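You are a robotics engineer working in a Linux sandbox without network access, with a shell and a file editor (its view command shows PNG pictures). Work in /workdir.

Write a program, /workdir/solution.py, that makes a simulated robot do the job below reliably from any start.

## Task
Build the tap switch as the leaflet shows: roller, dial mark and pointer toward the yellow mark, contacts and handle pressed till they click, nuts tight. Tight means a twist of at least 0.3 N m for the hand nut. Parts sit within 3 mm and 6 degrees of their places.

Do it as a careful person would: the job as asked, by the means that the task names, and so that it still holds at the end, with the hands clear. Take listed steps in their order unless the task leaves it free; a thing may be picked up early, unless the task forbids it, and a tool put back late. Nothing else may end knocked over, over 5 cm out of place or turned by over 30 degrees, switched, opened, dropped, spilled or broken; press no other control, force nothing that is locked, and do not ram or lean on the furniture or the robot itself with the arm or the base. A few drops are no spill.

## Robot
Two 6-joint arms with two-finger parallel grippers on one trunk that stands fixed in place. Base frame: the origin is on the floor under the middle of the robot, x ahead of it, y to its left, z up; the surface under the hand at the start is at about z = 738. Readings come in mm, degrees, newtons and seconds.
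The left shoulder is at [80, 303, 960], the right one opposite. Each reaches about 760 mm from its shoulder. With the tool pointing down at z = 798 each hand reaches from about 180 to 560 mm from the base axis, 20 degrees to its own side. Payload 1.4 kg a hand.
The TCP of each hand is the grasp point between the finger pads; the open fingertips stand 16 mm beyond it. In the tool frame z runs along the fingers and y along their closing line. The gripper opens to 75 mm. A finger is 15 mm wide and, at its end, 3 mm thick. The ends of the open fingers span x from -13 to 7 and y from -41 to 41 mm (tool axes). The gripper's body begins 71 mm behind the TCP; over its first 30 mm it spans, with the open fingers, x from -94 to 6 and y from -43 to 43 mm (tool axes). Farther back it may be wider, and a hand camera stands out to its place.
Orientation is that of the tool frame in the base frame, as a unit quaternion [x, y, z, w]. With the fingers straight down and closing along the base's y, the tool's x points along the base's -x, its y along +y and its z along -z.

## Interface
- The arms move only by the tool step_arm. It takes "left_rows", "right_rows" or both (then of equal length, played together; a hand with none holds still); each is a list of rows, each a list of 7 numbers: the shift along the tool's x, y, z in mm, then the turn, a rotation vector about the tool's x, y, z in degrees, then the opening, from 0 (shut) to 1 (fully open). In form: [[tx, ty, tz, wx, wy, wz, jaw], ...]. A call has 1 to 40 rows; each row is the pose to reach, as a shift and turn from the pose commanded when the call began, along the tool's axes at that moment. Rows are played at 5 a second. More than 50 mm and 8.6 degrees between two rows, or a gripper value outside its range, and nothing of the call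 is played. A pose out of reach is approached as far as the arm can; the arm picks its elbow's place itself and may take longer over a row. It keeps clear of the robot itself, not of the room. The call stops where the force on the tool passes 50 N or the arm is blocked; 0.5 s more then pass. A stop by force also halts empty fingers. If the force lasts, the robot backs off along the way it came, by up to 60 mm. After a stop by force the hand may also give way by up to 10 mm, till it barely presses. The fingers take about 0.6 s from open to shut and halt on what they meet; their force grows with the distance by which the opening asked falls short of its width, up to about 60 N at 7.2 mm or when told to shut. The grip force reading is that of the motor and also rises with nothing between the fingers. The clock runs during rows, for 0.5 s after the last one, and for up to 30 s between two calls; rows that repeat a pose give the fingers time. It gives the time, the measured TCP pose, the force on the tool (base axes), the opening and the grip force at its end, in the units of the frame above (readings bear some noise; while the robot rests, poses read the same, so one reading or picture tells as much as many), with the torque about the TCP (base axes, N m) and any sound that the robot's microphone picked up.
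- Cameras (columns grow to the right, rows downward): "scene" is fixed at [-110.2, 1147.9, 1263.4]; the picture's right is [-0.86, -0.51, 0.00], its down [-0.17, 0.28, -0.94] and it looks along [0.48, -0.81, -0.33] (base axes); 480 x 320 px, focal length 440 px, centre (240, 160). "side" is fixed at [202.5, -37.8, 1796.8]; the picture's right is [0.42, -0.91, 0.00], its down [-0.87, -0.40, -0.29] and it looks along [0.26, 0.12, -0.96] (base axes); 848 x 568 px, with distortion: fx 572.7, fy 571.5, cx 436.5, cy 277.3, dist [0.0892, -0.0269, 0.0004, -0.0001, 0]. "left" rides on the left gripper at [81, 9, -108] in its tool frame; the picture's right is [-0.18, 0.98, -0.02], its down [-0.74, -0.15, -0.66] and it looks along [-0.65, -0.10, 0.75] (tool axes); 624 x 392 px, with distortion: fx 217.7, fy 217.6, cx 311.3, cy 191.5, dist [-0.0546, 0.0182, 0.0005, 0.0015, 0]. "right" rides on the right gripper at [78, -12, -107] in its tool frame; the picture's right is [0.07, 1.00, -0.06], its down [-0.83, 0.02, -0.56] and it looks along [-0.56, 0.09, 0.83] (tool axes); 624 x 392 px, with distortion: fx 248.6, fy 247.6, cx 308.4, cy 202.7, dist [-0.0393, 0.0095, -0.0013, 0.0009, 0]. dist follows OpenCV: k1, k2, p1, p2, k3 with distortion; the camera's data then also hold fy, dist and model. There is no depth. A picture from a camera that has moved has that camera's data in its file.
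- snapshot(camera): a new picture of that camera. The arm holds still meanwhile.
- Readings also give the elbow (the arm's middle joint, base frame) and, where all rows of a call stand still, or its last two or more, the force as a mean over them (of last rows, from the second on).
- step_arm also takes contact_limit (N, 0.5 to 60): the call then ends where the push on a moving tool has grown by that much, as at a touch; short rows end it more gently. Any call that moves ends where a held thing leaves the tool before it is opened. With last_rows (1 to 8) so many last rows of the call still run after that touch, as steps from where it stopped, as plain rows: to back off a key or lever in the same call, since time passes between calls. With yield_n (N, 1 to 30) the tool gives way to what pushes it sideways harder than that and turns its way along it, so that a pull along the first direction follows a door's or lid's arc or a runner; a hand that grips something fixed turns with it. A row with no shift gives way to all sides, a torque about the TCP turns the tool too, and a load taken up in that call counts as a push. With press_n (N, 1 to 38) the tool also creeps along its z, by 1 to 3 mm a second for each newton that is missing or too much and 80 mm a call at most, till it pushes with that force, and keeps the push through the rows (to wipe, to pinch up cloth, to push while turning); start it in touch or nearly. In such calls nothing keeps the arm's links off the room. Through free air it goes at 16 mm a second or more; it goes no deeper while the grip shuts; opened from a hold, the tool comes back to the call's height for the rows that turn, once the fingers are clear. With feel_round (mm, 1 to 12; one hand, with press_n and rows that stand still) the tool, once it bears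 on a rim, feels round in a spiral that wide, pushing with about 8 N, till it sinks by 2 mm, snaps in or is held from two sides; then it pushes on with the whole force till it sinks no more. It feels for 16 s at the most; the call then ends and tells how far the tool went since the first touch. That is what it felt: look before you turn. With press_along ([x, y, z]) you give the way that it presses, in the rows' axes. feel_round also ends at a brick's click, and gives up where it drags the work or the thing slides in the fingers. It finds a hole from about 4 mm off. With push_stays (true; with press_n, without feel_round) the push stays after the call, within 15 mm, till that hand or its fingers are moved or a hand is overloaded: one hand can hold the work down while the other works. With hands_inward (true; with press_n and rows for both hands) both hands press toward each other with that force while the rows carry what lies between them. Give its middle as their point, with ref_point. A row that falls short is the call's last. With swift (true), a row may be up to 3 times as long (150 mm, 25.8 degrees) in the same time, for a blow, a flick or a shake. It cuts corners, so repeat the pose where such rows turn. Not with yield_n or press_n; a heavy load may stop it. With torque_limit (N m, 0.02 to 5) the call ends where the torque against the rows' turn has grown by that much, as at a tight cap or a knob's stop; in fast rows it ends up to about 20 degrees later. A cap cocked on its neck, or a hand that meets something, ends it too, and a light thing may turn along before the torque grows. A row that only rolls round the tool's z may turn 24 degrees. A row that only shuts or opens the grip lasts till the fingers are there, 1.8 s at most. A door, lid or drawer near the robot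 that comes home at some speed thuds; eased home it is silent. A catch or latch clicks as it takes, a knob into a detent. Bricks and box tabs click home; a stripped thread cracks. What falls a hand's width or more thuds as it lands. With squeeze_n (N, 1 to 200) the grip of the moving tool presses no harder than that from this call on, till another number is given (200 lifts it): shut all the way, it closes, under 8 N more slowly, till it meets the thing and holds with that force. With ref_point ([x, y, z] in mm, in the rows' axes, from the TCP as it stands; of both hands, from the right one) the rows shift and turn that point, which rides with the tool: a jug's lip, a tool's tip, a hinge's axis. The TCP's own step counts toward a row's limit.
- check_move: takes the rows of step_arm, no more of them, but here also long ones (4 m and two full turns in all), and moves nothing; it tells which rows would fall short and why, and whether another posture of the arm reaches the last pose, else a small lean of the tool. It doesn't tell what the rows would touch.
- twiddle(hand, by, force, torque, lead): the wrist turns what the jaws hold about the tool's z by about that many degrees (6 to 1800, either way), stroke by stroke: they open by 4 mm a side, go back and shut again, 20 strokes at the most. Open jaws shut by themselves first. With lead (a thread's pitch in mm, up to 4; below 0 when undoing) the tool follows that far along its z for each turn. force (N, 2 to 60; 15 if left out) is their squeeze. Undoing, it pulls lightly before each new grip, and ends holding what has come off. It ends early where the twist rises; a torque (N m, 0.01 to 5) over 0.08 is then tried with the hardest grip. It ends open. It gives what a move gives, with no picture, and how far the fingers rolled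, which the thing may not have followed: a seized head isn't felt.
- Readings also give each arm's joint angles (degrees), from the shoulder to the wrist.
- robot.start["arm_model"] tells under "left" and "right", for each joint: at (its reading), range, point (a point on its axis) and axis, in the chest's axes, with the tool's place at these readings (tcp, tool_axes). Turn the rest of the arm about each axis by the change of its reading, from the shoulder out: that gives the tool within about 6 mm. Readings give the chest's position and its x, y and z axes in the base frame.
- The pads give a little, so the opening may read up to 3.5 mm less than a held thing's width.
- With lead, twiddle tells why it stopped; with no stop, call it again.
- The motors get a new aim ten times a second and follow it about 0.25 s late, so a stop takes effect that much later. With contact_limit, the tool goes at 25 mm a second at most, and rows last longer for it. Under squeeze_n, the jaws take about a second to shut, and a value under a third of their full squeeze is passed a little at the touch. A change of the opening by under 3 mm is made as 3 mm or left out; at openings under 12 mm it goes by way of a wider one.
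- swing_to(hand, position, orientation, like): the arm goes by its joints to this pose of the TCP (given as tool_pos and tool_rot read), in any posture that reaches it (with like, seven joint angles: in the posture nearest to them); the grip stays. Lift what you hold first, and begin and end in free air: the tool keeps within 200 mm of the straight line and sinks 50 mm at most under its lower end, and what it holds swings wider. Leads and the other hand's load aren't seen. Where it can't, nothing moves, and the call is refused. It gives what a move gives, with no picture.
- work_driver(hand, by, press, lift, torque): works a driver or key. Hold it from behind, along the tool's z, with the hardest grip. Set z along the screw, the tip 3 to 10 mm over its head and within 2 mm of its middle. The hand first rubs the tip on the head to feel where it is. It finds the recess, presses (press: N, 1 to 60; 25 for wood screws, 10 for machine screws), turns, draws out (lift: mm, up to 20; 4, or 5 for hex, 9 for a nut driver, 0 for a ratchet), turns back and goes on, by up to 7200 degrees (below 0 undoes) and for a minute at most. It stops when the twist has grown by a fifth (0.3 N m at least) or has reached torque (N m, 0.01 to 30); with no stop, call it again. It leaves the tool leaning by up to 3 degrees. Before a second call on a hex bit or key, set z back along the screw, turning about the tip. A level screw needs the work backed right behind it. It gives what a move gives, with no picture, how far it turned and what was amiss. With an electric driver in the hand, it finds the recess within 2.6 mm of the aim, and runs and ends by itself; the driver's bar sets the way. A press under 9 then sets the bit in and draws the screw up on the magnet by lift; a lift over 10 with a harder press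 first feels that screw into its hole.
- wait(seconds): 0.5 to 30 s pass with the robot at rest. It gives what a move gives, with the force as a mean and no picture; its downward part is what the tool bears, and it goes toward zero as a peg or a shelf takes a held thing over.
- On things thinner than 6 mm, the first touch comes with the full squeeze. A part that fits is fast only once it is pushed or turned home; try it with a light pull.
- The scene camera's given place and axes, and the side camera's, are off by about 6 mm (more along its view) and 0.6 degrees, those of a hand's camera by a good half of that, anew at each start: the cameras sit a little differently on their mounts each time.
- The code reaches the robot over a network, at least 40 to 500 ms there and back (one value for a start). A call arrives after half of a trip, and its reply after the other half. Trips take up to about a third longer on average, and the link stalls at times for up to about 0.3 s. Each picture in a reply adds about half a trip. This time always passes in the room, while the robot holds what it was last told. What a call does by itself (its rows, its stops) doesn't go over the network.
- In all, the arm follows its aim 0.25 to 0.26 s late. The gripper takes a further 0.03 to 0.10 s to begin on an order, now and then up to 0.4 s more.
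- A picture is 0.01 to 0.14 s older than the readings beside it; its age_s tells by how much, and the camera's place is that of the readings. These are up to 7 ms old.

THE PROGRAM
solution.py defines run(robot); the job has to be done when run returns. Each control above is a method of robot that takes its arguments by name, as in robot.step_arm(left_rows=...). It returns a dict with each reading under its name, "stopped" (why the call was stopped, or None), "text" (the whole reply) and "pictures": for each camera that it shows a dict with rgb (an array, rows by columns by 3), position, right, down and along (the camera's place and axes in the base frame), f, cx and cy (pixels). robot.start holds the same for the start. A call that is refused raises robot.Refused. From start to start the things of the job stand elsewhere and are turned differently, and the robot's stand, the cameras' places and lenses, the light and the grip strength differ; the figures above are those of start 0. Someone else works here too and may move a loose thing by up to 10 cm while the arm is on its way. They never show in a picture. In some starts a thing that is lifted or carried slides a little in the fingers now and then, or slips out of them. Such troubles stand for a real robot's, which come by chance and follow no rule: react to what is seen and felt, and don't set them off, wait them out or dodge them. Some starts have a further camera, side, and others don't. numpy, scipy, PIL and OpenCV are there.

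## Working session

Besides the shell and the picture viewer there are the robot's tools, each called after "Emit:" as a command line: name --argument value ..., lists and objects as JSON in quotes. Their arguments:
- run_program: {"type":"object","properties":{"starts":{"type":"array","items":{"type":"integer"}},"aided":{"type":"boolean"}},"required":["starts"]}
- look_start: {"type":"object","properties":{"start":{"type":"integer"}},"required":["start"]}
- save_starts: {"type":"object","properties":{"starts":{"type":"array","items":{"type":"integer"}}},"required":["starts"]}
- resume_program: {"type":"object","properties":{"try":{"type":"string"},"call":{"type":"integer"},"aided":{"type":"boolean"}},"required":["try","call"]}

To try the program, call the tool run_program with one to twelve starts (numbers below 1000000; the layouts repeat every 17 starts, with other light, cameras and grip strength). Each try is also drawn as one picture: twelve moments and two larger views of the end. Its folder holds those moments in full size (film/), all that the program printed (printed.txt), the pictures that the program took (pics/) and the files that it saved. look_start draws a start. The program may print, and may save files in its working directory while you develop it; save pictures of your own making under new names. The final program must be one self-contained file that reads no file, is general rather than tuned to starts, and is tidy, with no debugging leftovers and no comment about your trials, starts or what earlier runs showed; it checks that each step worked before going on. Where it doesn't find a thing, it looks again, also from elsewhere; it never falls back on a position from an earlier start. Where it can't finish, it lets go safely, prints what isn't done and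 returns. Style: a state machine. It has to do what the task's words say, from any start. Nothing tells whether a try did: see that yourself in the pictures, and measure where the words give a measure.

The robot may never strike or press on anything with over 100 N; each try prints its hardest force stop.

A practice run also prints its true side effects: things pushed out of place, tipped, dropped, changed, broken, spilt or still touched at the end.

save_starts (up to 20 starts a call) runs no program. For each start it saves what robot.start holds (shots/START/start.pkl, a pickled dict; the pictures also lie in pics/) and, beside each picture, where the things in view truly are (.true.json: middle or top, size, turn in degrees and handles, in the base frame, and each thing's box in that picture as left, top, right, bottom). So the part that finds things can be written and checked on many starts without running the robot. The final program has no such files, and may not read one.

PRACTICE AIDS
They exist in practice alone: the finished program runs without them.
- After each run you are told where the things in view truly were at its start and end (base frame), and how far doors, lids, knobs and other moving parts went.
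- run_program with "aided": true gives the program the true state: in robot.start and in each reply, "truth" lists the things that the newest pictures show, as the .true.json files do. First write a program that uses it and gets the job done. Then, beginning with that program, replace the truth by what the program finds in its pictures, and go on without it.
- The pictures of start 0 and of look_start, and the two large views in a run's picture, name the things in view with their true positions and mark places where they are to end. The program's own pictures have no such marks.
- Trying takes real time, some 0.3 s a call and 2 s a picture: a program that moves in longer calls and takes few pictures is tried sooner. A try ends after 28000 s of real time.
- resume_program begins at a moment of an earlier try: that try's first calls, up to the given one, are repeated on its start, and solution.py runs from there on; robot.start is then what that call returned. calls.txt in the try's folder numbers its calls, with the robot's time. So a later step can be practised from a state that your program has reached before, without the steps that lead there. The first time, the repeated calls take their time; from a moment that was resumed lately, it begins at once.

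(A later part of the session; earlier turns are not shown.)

View /workdir/tmp/a.png

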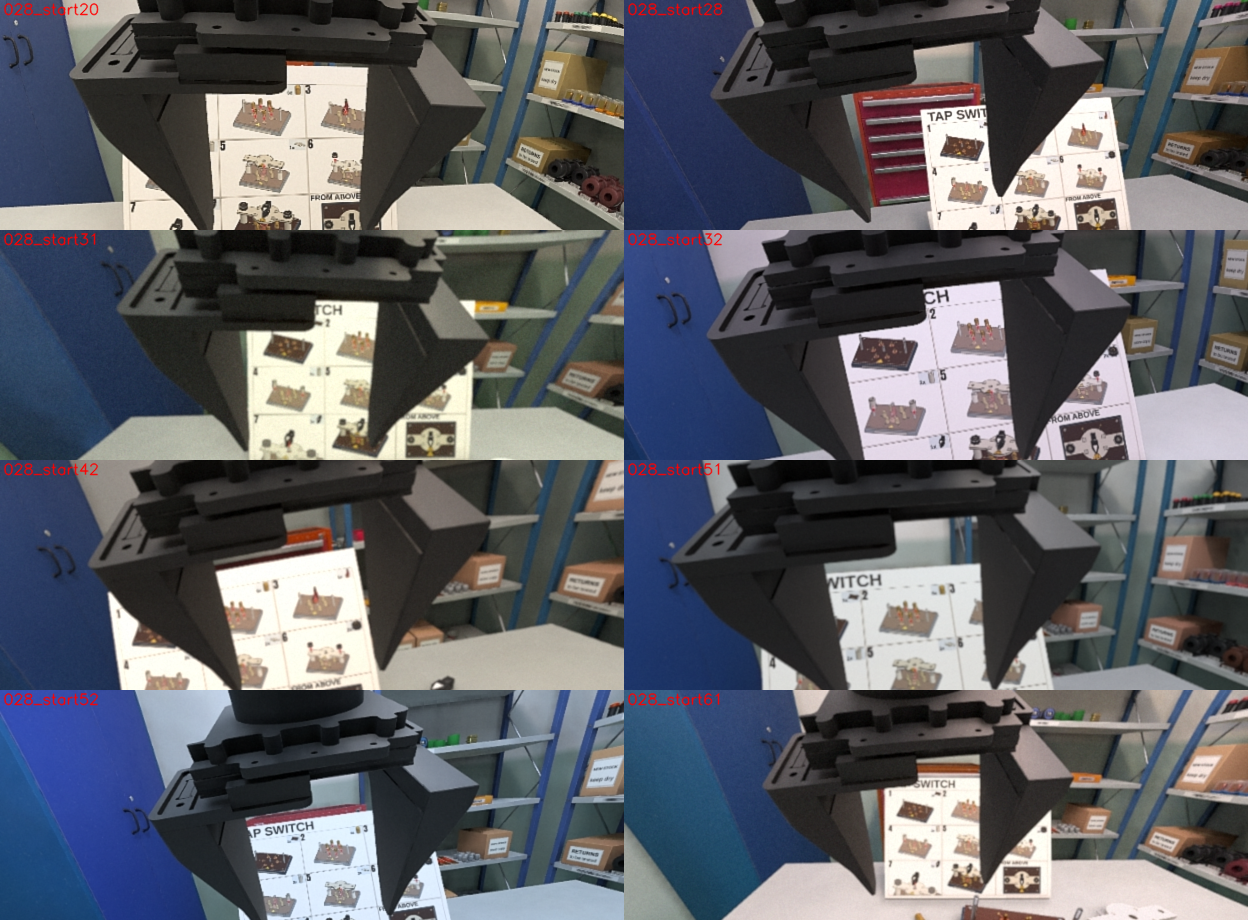

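```bash
cd /workdir && cat build.sh && wc -l src/* && cat src/a_* src/b_* src/c_*
```

```text
#!/bin/bash
# build.sh [extra python lines...]  |  build.sh final
cd /workdir
if [ "$1" = final ]; then cat src/*.py | grep -v '^ *note(' > solution.py
else cat src/*.py dev/wrap.py > solution.py; for l in "$@"; do echo "$l" >> solution.py; done; fi
python3 -c "compile(open('solution.py').read(),'s','exec')" && wc -l solution.py
   84 src/a_geometry.py
  119 src/b_shapes.py
   45 src/c_kinematics.py
  190 src/d_view.py
  198 src/e_arm.py
  117 src/f_parts.py
   82 src/g_scene.py
  212 src/h_bench.py
  280 src/i_plan.py
  475 src/j_job.py
 1802 total
import contextlib
import itertools
from dataclasses import dataclass
from enum import Enum, auto
from functools import lru_cache

import cv2
import numpy as np
from scipy.optimize import least_squares
from scipy.spatial import ConvexHull
from scipy.spatial.transform import Rotation

HANDS = ("left", "right")


# ---------------------------------------------------------------- poses (4 x 4, mm, degrees)

def rot(axis, degrees):
    """Turn about the x, y or z axis; an array of angles gives a stack of poses."""
    a = np.radians(degrees)
    i, j = {"x": (1, 2), "y": (2, 0), "z": (0, 1)}[axis]
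    T = np.zeros(np.shape(a) + (4, 4)) + np.eye(4)
    T[..., i, i] = T[..., j, j] = np.cos(a)
    T[..., j, i], T[..., i, j] = np.sin(a), -np.sin(a)
    return T


def shift(x=0.0, y=0.0, z=0.0):
    xyz = np.stack(np.broadcast_arrays(x, y, z), -1)
    T = np.zeros(xyz.shape[:-1] + (4, 4)) + np.eye(4)
    T[..., :3, 3] = xyz
    return T


def pose(position, R):
    T = np.eye(4)
    T[:3, :3], T[:3, 3] = R, position
    return T


def inverse(T):
    return np.linalg.inv(T)


def apply(T, points):
    """Points (n x 3) through one pose or a stack of poses."""
    return np.asarray(points, float) @ np.swapaxes(T[..., :3, :3], -1, -2) + T[..., None, :3, 3]


def point(T, p):
    return T[..., :3, :3] @ np.asarray(p, float) + T[..., :3, 3]


def nudged(T, d):
    """T shifted by d[:3] and turned about its own origin by the rotation vector d[3:]."""
    return pose(T[:3, 3] + d[:3], cv2.Rodrigues(np.radians(d[3:6]))[0] @ T[:3, :3])


def difference(A, B):
    """The d for which nudged(B, d) is A; also for stacks."""
    R = A[..., :3, :3] @ np.swapaxes(B[..., :3, :3], -1, -2)
    return np.concatenate([A[..., :3, 3] - B[..., :3, 3], Rotation.from_matrix(R).as_rotvec(degrees=True)], -1)


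def heading(v):
    v = np.asarray(v)
    return np.degrees(np.arctan2(v[..., 1], v[..., 0]))


def wrap(degrees, period=360.0):
    return (degrees + period / 2) % period - period / 2


def length(v):
    return np.linalg.norm(v, axis=-1)


def unit(v):
    return v / np.maximum(length(v), 1e-9)[..., None]


def between(A, B, count):
    """Poses in even steps from A (left out) to B."""
    return np.array([nudged(A, difference(B, A) * (i + 1) / count) for i in range(count)])

# ---------------------------------------------------------------- shapes

# How the inside of a contour differs from its outside, as weights on red, green, blue and yellowness.
LIGHT, DARK, WARM, GOLD, ANY = range(5)
TONES = np.array([[1, 0, 0, 0], [0, -1, 0, 0], [1, 0, -1, 0], [0.15, 0.4, -0.75, 0.4], [0, 0, 0, 0]], np.float32)


def circle(r, z, x=0.0, y=0.0, n=40):
    a = np.arange(n) * 2 * np.pi / n
    return np.column_stack([x + r * np.cos(a), y + r * np.sin(a), np.full(n, z)])


def flat(corners, z):
    return np.column_stack([corners, np.full(len(corners), z)]).astype(float)


def rectangle(x0, x1, y0, y1):
    return [(x0, y0), (x1, y0), (x1, y1), (x0, y1)]


class Solid:
    """A convex piece. Its outline is looked for in pictures if it has a tone."""

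    def __init__(self, corners, tone=None, rough=None):
        self.corners, self.tone = np.asarray(corners, float), tone
        self.rough = self.corners if rough is None else rough
        self.planes = np.unique(ConvexHull(self.rough).equations.round(5), axis=0)
        self.middle = (self.corners.min(0) + self.corners.max(0)) / 2
        self.radius = length(self.corners - self.middle).max()

    def skin(self, step):
        """Points about a step apart on the surface."""
        n = int(4 * self.radius / step) + 1
        mix = np.array([(i, j, n - i - j) for i in range(n + 1) for j in range(n + 1 - i)]) / n
        points = np.vstack([self.corners, *(mix @ self.corners[ConvexHull(self.corners).simplices])])
        return points[np.unique(np.round(points / step), axis=0, return_index=True)[1]]

    def hides(self, points, eye, margin):
        """Whether the lines from the points to the eye pass through the piece, grown by the margin."""
        at = points @ self.planes[:, :3].T + self.planes[:, 3] - margin
        rate = (eye - points) @ self.planes[:, :3].T + 1e-9
        enter = np.where(rate < 0, -at / rate, 0).max(1)
        leave = np.where(rate > 0, -at / rate, 1).min(1)
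        return np.maximum(enter, 0) < np.minimum(leave, 1)

    def silhouette(self, eye):
        """The corners that outline the piece, counter-clockwise as the eye sees them."""
        w = unit(eye - self.middle)
        u = unit(np.cross([0.36, 0.8, 0.48], w))
        rays = (self.corners - eye) @ np.array([u, np.cross(w, u), -w]).T
        seen = (1000 * rays[:, :2] / np.maximum(rays[:, 2:], 1)).astype(np.float32)
        return self.corners[cv2.convexHull(seen, returnPoints=False)[:, 0]]


def turned(profile, tone=None, x=0.0, y=0.0):
    """A round piece from (radius, height) pairs."""
    fine, rough = (np.vstack([circle(r, z, x, y, n) for r, z in profile]) for n in (40, 14))
    return Solid(fine, tone, rough)


def prism(corners, z0, z1, tone=None):
    return Solid(np.vstack([flat(corners, z0), flat(corners, z1)]), tone)


def along_loop(loop, step):
    """Evenly spaced points of a closed line, and its direction at each."""
    sides = np.roll(loop, -1, 0) - loop
    ends = np.cumsum(length(sides))
    count = max(6, int(ends[-1] / step))
    way = (np.arange(count) + 0.5) * ends[-1] / count
    i = np.searchsorted(ends, way)
    tangents = unit(sides[i])
    return loop[i] + sides[i] - tangents * (ends[i] - way)[:, None], tangents


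class Shape:
    """Convex pieces, and marks on their level faces as (loop, tone, side): side 1 faces up, -1 down."""

    def __init__(self, solids, marks=()):
        self.solids, self.marks = list(solids), list(marks)
        self.corners = np.vstack([s.corners for s in self.solids])
        self.middle = (self.corners.min(0) + self.corners.max(0)) / 2
        self.radius = length(self.corners - self.middle).max()
        self.is_big = self.radius > 60

    def scaled(self, scale):
        return Shape([Solid(scale * s.corners, s.tone, scale * s.rough) for s in self.solids],
                     [(scale * loop, tone, side) for loop, tone, side in self.marks])

    def skin(self, step):
        return np.vstack([s.skin(step) for s in self.solids])

    def hides(self, points, eye, margin):
        if not np.any(length(np.cross(unit(points - eye), self.middle - eye)) < self.radius + margin):
            return np.zeros(len(points), bool)
        return np.any([s.hides(points, eye, margin) for s in self.solids], 0)

    def contours(self, eye, step):
        """Points, directions and tones of the contours that the eye can see."""
        loops = [(s.silhouette(eye), s.tone, i) for i, s in enumerate(self.solids) if s.tone is not None]
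        loops += [(loop[::side], tone, -1) for loop, tone, side in self.marks
                  if side * unit(eye - loop[0])[2] > 0.2]
        if not loops:
            return np.zeros((0, 3)), np.zeros((0, 3)), np.zeros(0, int)
        samples = [along_loop(loop, step) for loop, _, _ in loops]
        points, tangents = (np.vstack(column) for column in zip(*samples))
        counts = [len(p) for p, _ in samples]
        tones, owner = (np.repeat([loop[k] for loop in loops], counts) for k in (1, 2))
        lifted = points + 0.6 * unit(eye - points)
        seen = np.ones(len(points), bool)
        for i, solid in enumerate(self.solids):
            near = length(np.cross(unit(points - eye), solid.middle - eye)) < solid.radius
            near = np.flatnonzero(near & seen & (owner != i))
            alike = (tones[near] == solid.tone) & (owner[near] >= 0)
            start = np.where(alike[:, None], 2 * points[near] - eye, lifted[near])
            seen[near] = ~solid.hides(start, eye, 0.0)
        return points[seen], tangents[seen], tones[seen]



# ---------------------------------------------------------------- kinematics

DOWN = rot("y", 180)
PINCH = np.array([0.0, 0.0, 11.0])  # where the pads hold, in the tool's frame
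JOINT_AXES = "zyyyzx"
LINKS = [shift(20) @ rot("y", -90), shift(264), shift(245, 0, 60), shift(74), shift(), shift(166.3, 0, -44) @ rot("y", 90)]
JOINT_LOW = np.array([-145.0, -88, 18, -88, -88, -118])
JOINT_HIGH = np.array([145.0, 118, 175, 88, 88, 118])
ELBOW_LIMITS = 42, 30  # as a rule, and at a pinch: the straighter the elbow, the less reliable the readings
STIFFNESS = np.array([80.0, 80, 80, 40, 10, 10]) * 1000 * np.pi / 180  # N mm per degree


def chain(root, joints):
    """The frames of the six joints and of the tool."""
    frames = [root + np.zeros(np.shape(joints)[:-1] + (4, 4))]
    for i, (axis, link) in enumerate(zip(JOINT_AXES, LINKS)):
        frames.append(frames[-1] @ rot(axis, np.asarray(joints)[..., i]) @ link)
    return frames


def pushing(root, joints, force):
    """The commands with which the soft joints, at each row of angles, make the fingers exert a force (N)."""
    frames = np.array(chain(root, joints))
    axes = np.array([frame[:, :3, "xyz".index(axis)] for frame, axis in zip(frames, JOINT_AXES)])
    torques = (np.cross(axes, point(frames[-1], PINCH) - frames[:6, :, :3, 3]) * force).sum(-1)
    return joints + torques.T / STIFFNESS


def solve_joints(root, T):
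    """Joint angles for tool poses; for a pose that is too far the elbow comes out straight."""
    T = inverse(root) @ T
    wrist = point(T, (-44, 0, -166.3))
    azimuth = heading(wrist)
    local = rot("z", -azimuth) @ T
    z = local[..., :3, 2]
    yaw, pitch = np.degrees(np.arcsin(np.clip(z[..., 1], -1, 1))), np.arctan2(-z[..., 2], z[..., 0])
    roll = heading((rot("z", -yaw) @ rot("y", -np.degrees(pitch)) @ local)[..., 1:3, 1])
    out, up = length(wrist[..., :2]) - 20 - 74 * np.cos(pitch), wrist[..., 2] + 74 * np.sin(pitch)
    upper, fore, crank = 264, np.hypot(245, 60), np.arctan2(60, 245)
    bend = np.arccos(np.clip((out ** 2 + up ** 2 - upper ** 2 - fore ** 2) / (2 * upper * fore), -1, 1))
    shoulder = np.arctan2(out, up) - np.arctan2(fore * np.sin(bend), upper + fore * np.cos(bend))
    elbow = bend + crank
    return np.stack([azimuth, *np.degrees([shoulder, elbow, pitch + np.pi / 2 - shoulder - elbow]), yaw, roll], -1)
```

```bash
cd /workdir && cat src/d_* src/e_*
```

```text
# ---------------------------------------------------------------- pictures

class View:
    """A picture, with its colours scaled so that the table is white, and the pose of its camera."""

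    def __init__(self, picture):
        self.rgb = picture["rgb"].astype(np.float32)
        self.size = np.array(self.rgb.shape[1::-1])
        self.focal = np.array([picture["f"], picture.get("fy", picture["f"])])
        self.centre = np.array([picture["cx"], picture["cy"]]) - 0.5
        self.dist = np.array(picture.get("dist", np.zeros(5)), float)
        axes = np.array([picture["right"], picture["down"], picture["along"]]).T
        self.pose = pose(picture["position"], Rotation.from_matrix(axes).as_matrix())
        self.free = np.ones(self.rgb.shape[:2], np.uint8)

    def project(self, points):
        """Pixels of points in the camera's frame."""
        depth = np.maximum(points[..., 2], 0.4 * length(points[..., :2]) + 1e-6)
        x, y = points[..., 0] / depth, points[..., 1] / depth
        k1, k2, p1, p2, k3 = self.dist
        r = np.minimum(x * x + y * y, 0.3 * length(self.size / self.focal) ** 2)  # the model ends at the corners
        gain = 1 + r * (k1 + r * (k2 + r * k3))
        bent = [x * gain + 2 * p1 * x * y + p2 * (r + 2 * x * x), y * gain + p1 * (r + 2 * y * y) + 2 * p2 * x * y]
        return np.stack(bent, -1) * self.focal + self.centre

    def pixels(self, points):
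        return self.project(apply(inverse(self.pose), points))

    def on_level(self, pixels, z):
        """Where the rays of the pixels meet the level z."""
        ideal = (np.asarray(pixels, float).reshape(-1, 1, 2) - self.centre) / self.focal
        rays = flat(cv2.undistortPoints(ideal, np.eye(3), self.dist)[:, 0], 1) @ self.pose[:3, :3].T
        return self.pose[:3, 3] + rays * ((z - self.pose[2, 3]) / np.minimum(rays[:, 2], -1e-3))[:, None]

    def shows(self, pixels):
        inside = np.all((pixels > 2) & (pixels < self.size - 3), -1)
        u, v = np.moveaxis(np.clip(np.round(pixels), 0, self.size - 1).astype(int), -1, 0)
        return inside & (self.free[v, u] > 0)

    def stencil(self, shape, T, grow):
        """The pixels that a shape covers."""
        mask, T = np.zeros_like(self.free), inverse(self.pose) @ T
        eye = inverse(T)[:3, 3]
        for solid in shape.solids:
            if point(T, solid.middle)[2] > 0:
                outline = self.project(apply(T, along_loop(solid.silhouette(eye), 2.0)[0]))
                cv2.fillPoly(mask, [np.round(outline).astype(np.int32)], 1)
        return cv2.dilate(mask, cv2.getStructuringElement(cv2.MORPH_ELLIPSE, (2 * grow + 1,) * 2))

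    def balance(self, table):
        grid = np.mgrid[4:self.size[0]:8, 4:self.size[1]:8].reshape(2, -1).T
        grid = grid[self.shows(grid)]
        x, y, _ = self.on_level(grid, table).T
        on_table = (x > 200) & (x < 680) & (abs(y) < 470)
        grid = grid[on_table] if on_table.sum() > 50 else grid
        colours = self.rgb[grid[:, 1], grid[:, 0]]
        order = np.argsort(colours.min(1))
        self.rgb /= np.maximum(np.median(colours[order[len(order) // 2:len(order) * 9 // 10]], 0), 20)

    def sample(self, pixels):
        grid = pixels.astype(np.float32).reshape(len(pixels), -1, 2)
        colours = cv2.remap(self.rgb, grid, None, cv2.INTER_LINEAR, borderMode=cv2.BORDER_REPLICATE)
        return colours.reshape(pixels.shape[:-1] + (3,))


# How clearly (0 to 1) colours stand out from the table in one way or another.

def warm(colours):
    return np.clip(5 * (colours[..., 0] - colours[..., 2]) / (colours[..., 0] + 0.15) - 0.8, 0, 1)


def dark(colours):
    return np.clip(3 * (0.68 - colours.max(-1)), 0, 1) * (1 - warm(colours))


def dim(colours):
    return np.clip(2 * (1.1 - colours.max(-1)), 0, 1)


def warm_or_dark(colours):
    return warm(colours) + dark(colours)


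class Outline:
    """The contours of a shape as they should appear in a view, less what the screens (shape, pose) hide."""

    def __init__(self, view, shape, T, screens=(), most=1000, spacing=2.5):
        self.view = view
        eye = point(inverse(T), view.pose[:3, 3])
        points, tangents, tones = shape.contours(eye, spacing * length(eye - shape.middle) / view.focal[0])
        seen = view.shows(view.pixels(apply(T, points)))
        for screen, S in screens:
            back = inverse(S)
            seen[seen] = ~screen.hides(apply(back @ T, points[seen]), point(back, view.pose[:3, 3]), 1.2)
        self.share, seen = seen.sum() / max(len(seen), 1), np.flatnonzero(seen)[::1 + seen.sum() // most]
        self.points, self.tangents, self.tones = points[seen], tangents[seen], tones[seen]
        self.place(T)

    def place(self, T):
        self.pixels = self.view.pixels(apply(T, self.points))
        self.ways = unit(self.view.pixels(apply(T, self.points + 0.1 * self.tangents)) - self.pixels)
        self.normals = self.ways[:, ::-1] * [-1, 1]

    def sample(self, pixels):
        colours = self.view.sample(pixels)
        green, blue = colours[..., 1:2], colours[..., 2:]
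        return np.concatenate([colours, (green - blue) / (green + blue + 0.2)], -1)

    def contrast(self, steps):
        """Steps of colour from outside to inside (... x points x 4), measured by each point's tone."""
        return np.where(self.tones == ANY, 0.6 * length(steps[..., :3]), (steps * TONES[self.tones]).sum(-1))

    def edges(self, reach):
        """For each point, how far outward its edge lies in the picture and how clear it is (0 to 1)."""
        steps = np.arange(-reach - 1.5, reach + 1.6, 0.5)
        line = self.pixels + steps[:, None, None] * self.normals
        colours = self.sample(line + 0.8 * self.ways) + self.sample(line - 0.8 * self.ways)
        drop = self.contrast((colours[:-4] + colours[1:-3] - colours[3:-1] - colours[4:]) / 3).T
        before, at, after = drop[:, :-2], drop[:, 1:-1], drop[:, 2:]
        steps = steps[3:-3]
        peaks = np.where((at >= before) & (at > after), np.maximum(at, 0), 0)
        best = np.argmax(np.sqrt(peaks) * np.exp(-0.5 * (steps / reach) ** 2), 1)
        before, at, after, peak = (a[np.arange(len(best)), best] for a in (before, at, after, peaks))
        fine = np.clip(0.25 * (before - after) / np.minimum(before - 2 * at + after, -1e-6), -0.25, 0.25)
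        return steps[best] + fine, peak ** 2 / (peak ** 2 + 0.05 ** 2)

    def slopes(self, spots):
        """The contrast across the contours and along them, with the points put on these pixels."""
        across, along = (self.contrast(self.sample(spots - 1.5 * d) - self.sample(spots + 1.5 * d))
                         for d in (self.normals, self.ways))
        return np.maximum(across, 0), abs(along)

    def best_slide(self, reach):
        """The slide across the picture with which the contours meet the most edges, and that share."""
        steps = np.arange(-reach, reach + 1, 1 if reach < 6 else 2)
        slides = np.stack(np.meshgrid(steps, steps), -1).reshape(-1, 2)
        spots = self.pixels + slides[:, None]
        across, along = self.slopes(spots)
        scores = (across / (across + along + 0.06) * self.view.shows(spots)).mean(1)
        best = np.argmax(scores * (1 - 0.05 * (length(slides) / max(reach, 1)) ** 2))
        return slides[best], scores[best]


@dataclass
class Fit:
    pose: np.ndarray
    doubt: np.ndarray  # covariance of a nudge to the pose
    score: float = 0.0  # share of the visible contours that were found
    share: float = 0.0  # share of the contours that are visible


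def best_fit(fits):
    return max(fits, key=lambda found: found.score)


def spread(*deviations):
    return np.diag(np.square(deviations)).astype(float)


def fit(view, shape, T, doubt, screens=(), slide=0, reaches=None):
    """Nudges a pose, as far as the doubt allows, till the shape's contours lie on the picture's edges."""
    camera, reaches = inverse(view.pose), reaches or (10, 6) * bool(slide and shape.is_big) + (4, 2.5, 1.5)
    prior = np.eye(6 + len(TONES)) / 0.25 ** 2
    prior[:6, :6] = inverse(doubt)
    values = np.zeros(len(prior))  # the nudge, then the pixels by which each tone's contours swell

    def rates(outline):
        moved = np.array([camera @ nudged(T, values[:6] + d) for d in 0.01 * np.eye(6)])
        return np.moveaxis(view.project(apply(moved, outline.points)) - outline.pixels, 0, -1) / 0.01

    for reach in (0,) * bool(slide) + reaches:
        outline = Outline(view, shape, nudged(T, values), screens, 1000 if reach else 150)
        if len(outline.points) < 8:
            return Fit(T, doubt)
        if not reach:
            A, b = rates(outline).reshape(-1, 6), np.tile(outline.best_slide(slide)[0], len(outline.points))
            values[:6] = np.linalg.solve(A.T @ A + prior[:6, :6] * len(b) / 8, A.T @ b)
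        for _ in range(3 * bool(reach)):
            outline.place(nudged(T, values))
            offsets, clear = outline.edges(reach)
            offsets -= values[6 + outline.tones]
            A = np.column_stack([np.einsum("nk,nkv->nv", outline.normals, rates(outline)),
                                 np.eye(len(TONES))[outline.tones]])
            weights = clear / (1 + (offsets / (0.55 * reach)) ** 2) ** 2 / (0.6 * reach) ** 2
            covariance = inverse(A.T @ (A * weights[:, None]) + prior)
            values += covariance @ (A.T @ (weights * offsets) - prior @ values)
    across, along = outline.slopes(outline.pixels + offsets[:, None] * outline.normals)
    score = np.mean(clear * (abs(offsets) < 1.1) * (along < 0.55 * across + 0.015))
    return Fit(nudged(T, values), covariance[:6, :6], float(score), outline.share)


# ---------------------------------------------------------------- an arm

FULL_OPENING = 75.0
FINGERTIP = 14.5  # how far the shut fingers reach beyond the tool's origin
PUSHES = 16, 28, 38, 44  # N, tried in turn on a part that has to click
FRICTION_LAG = np.array([0.1, 0.28, 0.08, 0.1, 0.12, 0.12])  # degrees by which a moving joint trails
# How far the mount, the joints and the tool tend to be, and may be, from where the motors reckon them.
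ERROR_MEAN = np.r_[0, 0, 0, 0, -1.1, 0, 0, 1.75, 0, 0, 0, 0, 1.3, 0, -0.3, 0, -0.1, 0]
ERROR_SPREAD = np.r_[6, 6, 4, 0.4, 0.5, 0.5, 0.3, 0.5, 0.6, 3, 2, 2.5, 1, 0.8, 1.5, 0.25, 0.25, 0.25]


class Setback(Exception):
    """A step did not work and has to be planned anew."""


@lru_cache(64)
def gripper(width):
    heel, knuckle, root = (-67.9, 2.1, -58), (5.8, 7.5, -12.5), (6.1, 2.1, -53.4)
    tip = [(5.6, 0.1, 14.5), (-7, 0.1, 14.3), (5.6, 2.8, 14.5), knuckle, root, heel]
    back = [(5.8, 1, -12.5), knuckle, (6.1, 24.4, -53.4), root, (-30, 6, -58)]
    fingers = [Solid((np.array(piece) + (0, width / 2, 0)) * (1, side, 1), DARK)
               for side in (1, -1) for piece in (tip, back)]
    span = width / 2 + 28
    return Shape(fingers + [prism(rectangle(-30, 9, -span, span), -75, -51), prism(rectangle(-94, -30, -span, span), -75, -56),
                            prism(rectangle(-94, 9, -45, 45), -101, -64), turned([(32, -101), (32, -140)], x=-44)])


class Arm:
    """An arm with its camera. Poses are true ones; `errors` tells how the motors' readings differ from them."""

    def __init__(self, robot, hand):
        self.robot, self.hand, self.side = robot, hand, 1 if hand == "left" else -1
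        self.mount = shift(*robot.start["chest position"]) @ shift(60, 300 * self.side)
        self.errors, self.heard = ERROR_MEAN, ""
        self.take(robot.start)
        self.aim, self.jaw = self.reading, FULL_OPENING
        self.elbow_limit = ELBOW_LIMITS[0]
        self.partner = None
        self.mishaps = []  # tool poses of moves that went wrong
        self.adrift = True  # the robot's own aim may differ from self.aim
        self.eye = inverse(self.reading) @ View(robot.start["pictures"][hand]).pose

    def take(self, reply):
        q, side = reply[f"{self.hand}_joint angles"], self.side
        self.joints = np.array([-side * q[0], q[1], q[3], q[4], side * (q[5] - 90), -side * q[6]])
        turn = Rotation.from_quat(reply[f"{self.hand}_tool_rot"]).as_matrix()
        self.reading = pose(reply[f"{self.hand}_tool_pos"], turn)
        self.rounding = inverse(chain(self.mount, self.joints)[-1]) @ self.reading
        self.width = reply[f"{self.hand}_width"]
        self.twist = reply[f"{self.hand}_ft_torque"][2]
        self.heard += str(reply.get("heard", ""))
        return reply

    def forward(self, joints, errors):
        return chain(nudged(self.mount, errors[:6]), joints + errors[6:12])[-1] @ nudged(np.eye(4), errors[12:])

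    @property
    def pose(self):
        return self.forward(self.joints, self.errors) @ self.rounding

    @property
    def strain(self):
        """How many degrees each joint trails its command."""
        return solve_joints(self.mount, self.aim) - self.joints

    def solve(self, T):
        """Motor angles for tool poses, and how many degrees they keep from their limits (below 0: out of reach)."""
        flange = T @ inverse(nudged(np.eye(4), self.errors[12:]))
        true = solve_joints(nudged(self.mount, self.errors[:6]), flange)
        joints, low = true - self.errors[6:12], np.r_[JOINT_LOW[:2], self.elbow_limit, JOINT_LOW[3:]]
        return joints, np.minimum(np.minimum(true, joints) - low, JOINT_HIGH - joints).min(-1)

    @lru_cache(64)
    def cloud(self, width, step=16):
        """Points on the gripper and its camera."""
        camera = Solid(self.eye[:3, 3] + 20 * unit(np.array(list(itertools.product((-1, 0, 1), repeat=3)))))
        solids = gripper(min(width, FULL_OPENING)).solids[:-1] + [camera]
        return np.vstack([solid.skin(step if solid.tone else 1.5 * step) for solid in solids])

    def play(self, aims, **options):
        """Commands poses, as the motors reckon them, one row each; steps that are too long are divided."""
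        rows = [self.aim]
        for aim in aims:
            step = difference(aim, rows[-1])
            rows += list(between(rows[-1], aim, int(max(length(step[:3]) / 48, length(step[3:]) / 8.4)) + 1))
        for i in range(1, len(rows), 40):
            batch = np.array(rows[i:i + 40])
            steps = difference(inverse(self.aim) @ batch, np.eye(4))
            table = np.column_stack([steps, np.full(len(steps), self.jaw / FULL_OPENING)]).round(4).tolist()
            reply = self.take(self.robot.step_arm(**{f"{self.hand}_rows": table}, **options))
            fell_short, self.aim = "out of reach" in reply["text"], batch[-1]
            if reply["stopped"] or fell_short:  # both arms are then told to stay where they are
                for arm in self, self.partner:
                    arm.take(reply)
                    arm.aim, arm.adrift = arm.reading, True
            if fell_short:
                raise Setback(f"the {self.hand} arm fell short of its aim")
            if "left the tool" in reply["text"] and not self.jaw:
                raise Setback(f"the {self.hand} hand lost its hold")
            if reply["stopped"]:
                break
        return reply

    def follow(self, poses, force=(0, 0, 0), trim=0.0, **options):
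        """Moves through poses, leading the soft joints so that the tool also exerts the force (N)."""
        targets = self.solve(np.array(poses))[0]
        aims, lead = pushing(self.mount, targets, force) + trim, np.zeros(6)
        for aim, step in zip(aims, np.diff([self.joints, *targets], axis=0)):
            lead = np.clip(lead + 2 * step, -FRICTION_LAG, FRICTION_LAG)
            aim += lead
        return self.play(chain(self.mount, np.clip(aims, JOINT_LOW, JOINT_HIGH))[-1], **options)

    def line(self, T, speed=100, **options):
        """Moves straight to a pose at so many mm a second."""
        count = int(length(T[:3, 3] - self.pose[:3, 3]) * 5 / speed) + 1
        return self.follow([*between(self.pose, T, count), T], **options)

    def travel(self, T, relief, load=(), clearance=22):
        """Moves to a pose, rising only as far as the things on the way demand. The load is points on the tool."""
        self.relax()
        start, end = self.solve(self.pose)[0], np.clip(self.solve(T)[0], JOINT_LOW, JOINT_HIGH)
        count = int(max(abs(end - start).max() / 7, length(T[:3, 3] - self.pose[:3, 3]) / 35)) + 2
        way = self.forward(np.linspace(start, end, count), self.errors)
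        cloud = np.vstack([self.cloud(round(max(self.jaw, self.width))), np.reshape(load, (-1, 3))])
        needed = np.pad(np.maximum(clearance - relief.gap(apply(way, cloud), 20), 0), 1, "edge")
        way = shift(z=np.max([needed[:-2], needed[1:-1], needed[2:]], 0)) @ way
        up, down = (int(length(A[:3, 3] - B[:3, 3]) / 22) + 1 for A, B in ((self.pose, way[0]), (way[-1], T)))
        reply = self.follow([*between(self.pose, way[0], up), *way, *between(way[-1], T, down + 1), T])
        if reply["stopped"]:
            raise Setback(f"the {self.hand} arm was stopped: {reply['stopped']}")

    def settle(self, T, tolerance, tries=4):
        """Corrects what friction has left between the tool and a pose."""
        trim = np.zeros(6)
        for _ in range(tries):
            if length((T[:3, 3] - self.pose[:3, 3]) / tolerance) < 1:
                break
            trim += 0.5 * (self.solve(T)[0] - self.solve(self.pose)[0])
            self.follow([T], trim=np.clip(trim, -1.5, 1.5))

    def lower(self, home):
        """Sinks toward a pose in steps till it is there or held up, and tells how far above it the tool stays."""
        while True:
            aim = max(self.pose[2, 3] - home[2, 3] - 11, -3)
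            self.line(shift(z=aim) @ home, 25)
            height = self.pose[2, 3] - home[2, 3]
            note("lower", aim, difference(self.pose, home))
            if aim == -3 or height > aim + 4:
                return height

    def rub(self, T, reach):
        """Slides to and fro through a pose under a light push, each time in another direction."""
        t = np.linspace(0, np.pi, 37)[1:]
        swing = reach * np.sin(6 * t)
        self.follow([*shift(swing * np.cos(t), swing * np.sin(t)) @ T, T], (0, 0, -2))

    def press_home(self):
        """Builds up a push where the tool stands and takes it off again, harder each time, till something clicks."""
        ramp = np.outer([0.2, 0.4, 0.6, 0.8, 1, 1, 1, 1, 0.7, 0.4, 0.1, 0], (0, 0, -1))
        for force in PUSHES:
            if "snap" not in self.heard:
                with contextlib.suppress(Setback):  # near its trunk the robot may not command the whole push
                    self.follow([self.pose] * len(ramp), force * ramp)
                self.relax()
                note("pressed", force, self.pose[:3, 3], self.heard)
        return "snap" in self.heard

    def relax(self):
        """Commands the present pose outright, so that the aim is known again after the robot has moved by itself."""
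        if self.adrift:
            self.aim, turn = self.reading, Rotation.from_matrix(self.reading[:3, :3]).as_quat()
            with contextlib.suppress(self.robot.Refused):
                self.take(self.robot.swing_to(hand=self.hand, position=self.aim[:3, 3].tolist(), orientation=turn.tolist()))
                self.adrift = False

    def grip(self, opening, **options):
        self.jaw = min(opening, FULL_OPENING)
        return self.play([self.aim] * 2, **options)

    def look(self, table):
        view = View(self.robot.snapshot(camera=self.hand)["pictures"][self.hand])
        view.arm, view.joints, view.rounding = self, self.joints, self.rounding
        view.pose = self.pose @ self.eye
        view.free = 1 - view.stencil(gripper(round(self.width)), self.pose, 2)
        view.balance(table)
        return view

    def find_eye(self, table):
        """Finds the camera's true place on the hand from the fingers' outline."""
        self.grip(50)
        view = self.look(table)
        view.free[:] = 1
        found = fit(view, gripper(self.width), self.pose, spread(4, 4, 4, 0.35, 0.35, 0.35), (), 22, (6, 4, 2.5, 1.5))
        if found.score > 0.5:
            self.eye = inverse(found.pose) @ view.pose
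        return found.score > 0.5
```

```bash
cd /workdir && cat src/f_* src/g_* 
```

```text
# ---------------------------------------------------------------- the parts
# A part's frame has its origin at the foot of its bore, z up and its mark toward -y. That of the base lies on its
# top face. Sizes are nominal; the catalogue scales them.

BASE_HEIGHT, STAND_HEIGHT = 27.5, 14.0
PINS, STUDS, MARK = circle(36, 0, n=6), circle(74, 0, n=2), np.array([0.0, -54, 0])
X, Y, Z = np.eye(3)
ALONG_X, ALONG_Y, ALONG_Z = rot("z", 90), np.eye(4), rot("x", 90)  # lines along which the jaws close
UPRIGHT, LYING, UPSIDE_DOWN = np.eye(4), rot("x", 90), rot("y", 180)
TIGHT = 0.3  # N m
LOBE = 45  # degrees from one lobe of a hand nut to the next
TURNS = np.arange(0, 360, 15)
STAND = Shape([prism(rectangle(-36, 36, -45, 45), -STAND_HEIGHT, 0)])  # what the dial plate first lies on


def base_shape():
    solids = [prism(rectangle(-90, 90, -62.5, 62.5), -7.5, 0, WARM), prism(rectangle(-95, 95, -67.5, 67.5), -27.5, -7.5),
              turned([(3.5, 0), (3.5, 18.8), (2.9, 19.8)])]
    solids += [turned([(4, 0), (4, 63.5), (3.6, 64.5)], ANY, x) for x in STUDS[:, 0]]
    solids += [turned([(2.5, 0), (2.5, 12.1), (1.7, 13.1)], None, x, y) for x, y, _ in PINS]
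    loops = [flat([(-12.6, -60.4), (12.6, -60.4), (0, -41.6)], 0.2), circle(2.9, 19.8)]
    loops += [circle(4.05, 1.35, x, y) for x, y in rectangle(-80, 80, -53, 53)]
    for x, y, _ in PINS:
        loops += [circle(8.2, 0.3, x, y), circle(1.7, 13.1, x, y), circle(1.4, 0.7, 1.55 * x, 1.55 * y)]
    return Shape(solids, [(loop, LIGHT, 1) for loop in loops])


def contact_shape():
    return Shape([turned([(6.2, 0), (6.8, 0.7), (6.8, 21.5), (5.1, 23.7)], GOLD)], [(circle(2.8, -0.1), DARK, -1)])


def rotor_shape():
    return Shape([turned([(8.2, 0), (8.2, 24.2)], WARM), prism(rectangle(-7.5, 7.5, -27.4, 7.6), 24.2, 29.3, WARM),
                  turned([(12.8, 0.3), (12.8, 21.5)], WARM, 0, -21.4), turned([(6.05, 29.3), (6.05, 55.5)], WARM),
                  prism(rectangle(-4.05, 4.05, -4.05, 4.05), 55.5, 66.5, ANY)])


def spacer_shape():
    return Shape([turned([(10.9, 0), (10.9, 43.3)], ANY)],
                 [(circle(10.9, 43.4), ANY, 1), (circle(4.5, 43.4), DARK, 1), (circle(4.5, -0.1), DARK, -1)])


def plate_shape():
    half = np.vstack([flat([(39, -17.9), (90, -17.9), (90, 17.9), (39, 17.9)], 8.05), circle(43, 8.05, n=120)[9:52]])
    marks = [(np.vstack([half, half * [-1, -1, 1]]), ANY, 1), (flat([(-13, -40.4), (13, -40.4), (0, -19)], 8), GOLD, 1)]
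    marks += [(circle(r, 8, x), DARK, 1) for r, x in ((4.9, -74), (7.2, 0), (4.9, 74))]
    return Shape([turned([(43, 0), (43, 8)]), prism(rectangle(-90, 90, -17.9, 17.9), 0, 8)], marks)


def nut_shape():
    return Shape([turned([(13, 0), (14.3, 1), (14.3, 16.3), (13, 17.6)], DARK)],
                 [(circle(r, z), tone, side) for r, tone in ((6, LIGHT), (4, DARK)) for z, side in ((17.7, 1), (-0.1, -1))])


def handle_shape():
    outlines = rectangle(-7.4, 7.4, 11, 31.9), rectangle(-11, 11, -11, 11), [(-11, -11), (11, -11), (1.9, -28.4), (-1.9, -28.4)]
    return Shape([prism(outline, 0, 24.2, DARK) for outline in outlines],
                 [(flat([(0, -27.2), (6.8, -3.9), (-6.8, -3.9)], 24.4), LIGHT, 1)])


@dataclass(eq=False)
class Kind:
    name: str
    model: Shape
    spot: tuple  # colour, place and radius of the patch that it is noticed by
    postures: list  # how it can rest, the usual way first
    pinches: list  # place, closing line, width and drawback of each way to hold it
    places: list = ()  # where it belongs on the base
    lead_in: float = 0.0  # how far above its place it meets its pin
    stand_off: float = 0.0  # how far above its place it stays till it is pressed or screwed down
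    is_round: bool = False
    clicks: bool = False

    def rescale(self, scale):
        self.shape, self.entry, self.short = self.model.scaled(scale), scale * self.lead_in, scale * self.stand_off
        self.colour, self.patch, self.patch_radius = self.spot[0], scale * np.array(self.spot[1]), scale * self.spot[2]
        self.rests = [shift(z=R[2, 3] - apply(R, self.shape.corners)[:, 2].min()) @ R for R in self.postures]
        self.seats = [shift(*scale * np.array(place)) for place in self.places]
        self.skin = self.shape.skin(3 + self.shape.radius / 12)
        grasps = [(shift(*scale * np.array(place)) @ line @ rot("z", flip) @ rot("y", pitch) @ shift(*-PINCH),
                   scale * width, drawback)
                  for place, line, width, drawback in self.pinches for flip in (0, 180) for pitch in TURNS]
        self.grasps, self.widths, self.drawbacks = (np.array(column) for column in zip(*grasps))

    def twins(self, T):
        """The poses that can't be told from T."""
        return T @ rot("z", TURNS if self.is_round and abs(T[2, 2]) > 0.9 else [0])


class Catalogue:
    def __init__(self):
        lines = rot("z", range(0, 180, 30))
        self.base = Kind("base", base_shape(), (warm_or_dark, (0, 0, 0), 78), [UPRIGHT],
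                         [(stud + z * Z, line, 8, z / 30) for stud in STUDS for z in (24, 48) for line in lines])
        self.contact = Kind("contact", contact_shape(), (warm, (0, 0, 12), 7), [LYING, UPRIGHT, UPSIDE_DOWN],
                            [((0, 0, 16), ALONG_X, 14, 0), ((0, 0, 8), ALONG_X, 14, 1.2), ((0, 0, 12), ALONG_Z, 24, 0.6)],
                            PINS, 13.1, 1.2, is_round=True, clicks=True)
        self.rotor = Kind("rotor", rotor_shape(), (warm, (0, -16, 14), 14),
                          [UPRIGHT, rot("y", 90) @ rot("z", -10), rot("y", -90) @ rot("z", 10)],
                          [((0, 0, 44), line, 12, 0) for line in lines], [(0, 0, 0)], 24)
        self.spacer = Kind("spacer", spacer_shape(), (dim, (0, 0, 43), 4.5), [UPRIGHT, LYING],
                           [((0, 0, 30), ALONG_X, 22, 0)], STUDS, 64.5, is_round=True)
        self.plate = Kind("dial plate", plate_shape(), (warm, (0, -33, 8), 8), [shift(z=STAND_HEIGHT), UPRIGHT],
                          [((x, 0, 4), ALONG_Y, 36, abs(x) / 50 - 1) for x in (-72, -52, 52, 72)], [(0, 0, 44)], 23)
        self.nut = Kind("hand nut", nut_shape(), (dark, (0, 0, 10), 14), [UPRIGHT, LYING],
                        [((0, 0, 10), ALONG_X, 28, 0)], STUDS + 52 * Z, 12.5, 6.7, is_round=True)
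        self.handle = Kind("handle", handle_shape(), (dark, (0, 6, 12), 18), [UPRIGHT, *rot("y", [90, -90])],
                           [((0, 0, 12), ALONG_X, 22, 0), ((0, 1.7, 12), ALONG_Y, 60, 1.2)],
                           [(0, 0, 56)], 11, 1.2, clicks=True)
        self.order = [self.contact, self.rotor, self.spacer, self.plate, self.nut, self.handle]
        self.rescale(1.0)

    def rescale(self, scale):
        for kind in [self.base, *self.order]:
            kind.rescale(scale)


# ---------------------------------------------------------------- the scene

TRUNK = flat(rectangle(60, 186, -600, 600), 868)


class Calibration:
    """Finds the arms' errors, the parts' scale and the table's height from sightings of the base."""

    def __init__(self, arms):
        self.arms, self.sightings = arms, []
        self.scale, self.table = 1.0, 738.0
        self.stands = []  # x, y and turn of the base, for each place that it has stood at

    @property
    def base(self):
        x, y, turn = self.stands[-1]
        return shift(x, y, self.table + BASE_HEIGHT * self.scale) @ rot("z", turn)

    def add(self, view, found):
        seen = inverse(view.pose) @ found.pose
        seen[:3, 3] /= self.scale
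        weight = np.linalg.cholesky(inverse(4 * found.doubt + spread(0.5, 0.5, 0.5, 0.15, 0.15, 0.15))).T
        self.sightings.append((view.arm, view.joints, view.rounding, seen, weight, len(self.stands) - 1))

    def solve(self):
        groups = [[np.array(column) for column in zip(*[s[1:] for s in self.sightings if s[0] is arm])]
                  for arm in self.arms]

        def misfit(x):
            errors, (scale, table), stands = x[:36].reshape(2, -1), x[36:38], x[38:].reshape(-1, 3)
            bases = shift(stands[:, 0], stands[:, 1], table + BASE_HEIGHT * scale / 100) @ rot("z", stands[:, 2])
            parts = [((errors - ERROR_MEAN) / ERROR_SPREAD).ravel(), [(scale - 100) / 5, (table - 738) / 8]]
            for arm, own, group in zip(self.arms, errors, groups):
                if group:
                    joints, rounding, seen, weight, stand = group
                    seen = seen.copy()
                    seen[:, :3, 3] *= scale / 100
                    off = difference(arm.forward(joints, own) @ rounding @ arm.eye @ seen, bases[stand])
                    off = np.einsum("nij,nj->ni", weight, off)
                    parts.append((off / (1 + (length(off)[:, None] / 5) ** 2) ** 0.25).ravel())
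            return np.concatenate(parts)

        start = np.r_[self.arms[0].errors, self.arms[1].errors, 100 * self.scale, self.table, np.ravel(self.stands)]
        x = least_squares(misfit, start, ftol=1e-5, max_nfev=30).x
        self.arms[0].errors, self.arms[1].errors = x[:36].reshape(2, -1)
        self.scale, self.table, self.stands = x[36] / 100, x[37], list(x[38:].reshape(-1, 3))


class Relief:
    """The heights of the table and of the things (shape, pose) on it, in cells of 2 mm."""
    HEADROOM = 8.0
    CELL, CORNER, SIZE = 2.0, np.array([60, -700]), np.array([440, 700])

    def __init__(self, table, things):
        self.table, self.maps = table, {0: np.full(self.SIZE, table, np.float32)}
        pieces = [apply(T, solid.corners) for shape, T in things for solid in shape.solids]
        for corners in sorted(pieces + [TRUNK], key=lambda corners: corners[:, 2].max()):
            outline = cv2.convexHull(self.cells(corners)[:, ::-1].copy())
            cv2.fillConvexPoly(self.maps[0], outline, corners[:, 2].max() + self.HEADROOM)

    def cells(self, points):
        return np.clip(np.round((points[..., :2] - self.CORNER) / self.CELL), 0, self.SIZE - 1).astype(np.int32)

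    def gap(self, points, margin):
        """How far the points of each set stay above everything within the margin around them."""
        if margin not in self.maps:
            disc = cv2.getStructuringElement(cv2.MORPH_ELLIPSE, (2 * round(margin / self.CELL) + 1,) * 2)
            self.maps[margin] = cv2.dilate(self.maps[0], disc)
        cells = self.cells(points)
        return (points[..., 2] - self.maps[margin][cells[..., 0], cells[..., 1]]).min(-1)

    def clear(self, points, margin):
        """Whether each set of points keeps the margin from all things; it may graze the table."""
        return self.gap(points, margin) > -3.5

    def room(self, points):
        """How far each point is from the nearest thing, seen from above."""
        distances = cv2.distanceTransform(np.uint8(self.maps[0] < self.table + 1), cv2.DIST_L2, 5) * self.CELL
        cells = self.cells(points)
        return distances[cells[..., 0], cells[..., 1]]
```

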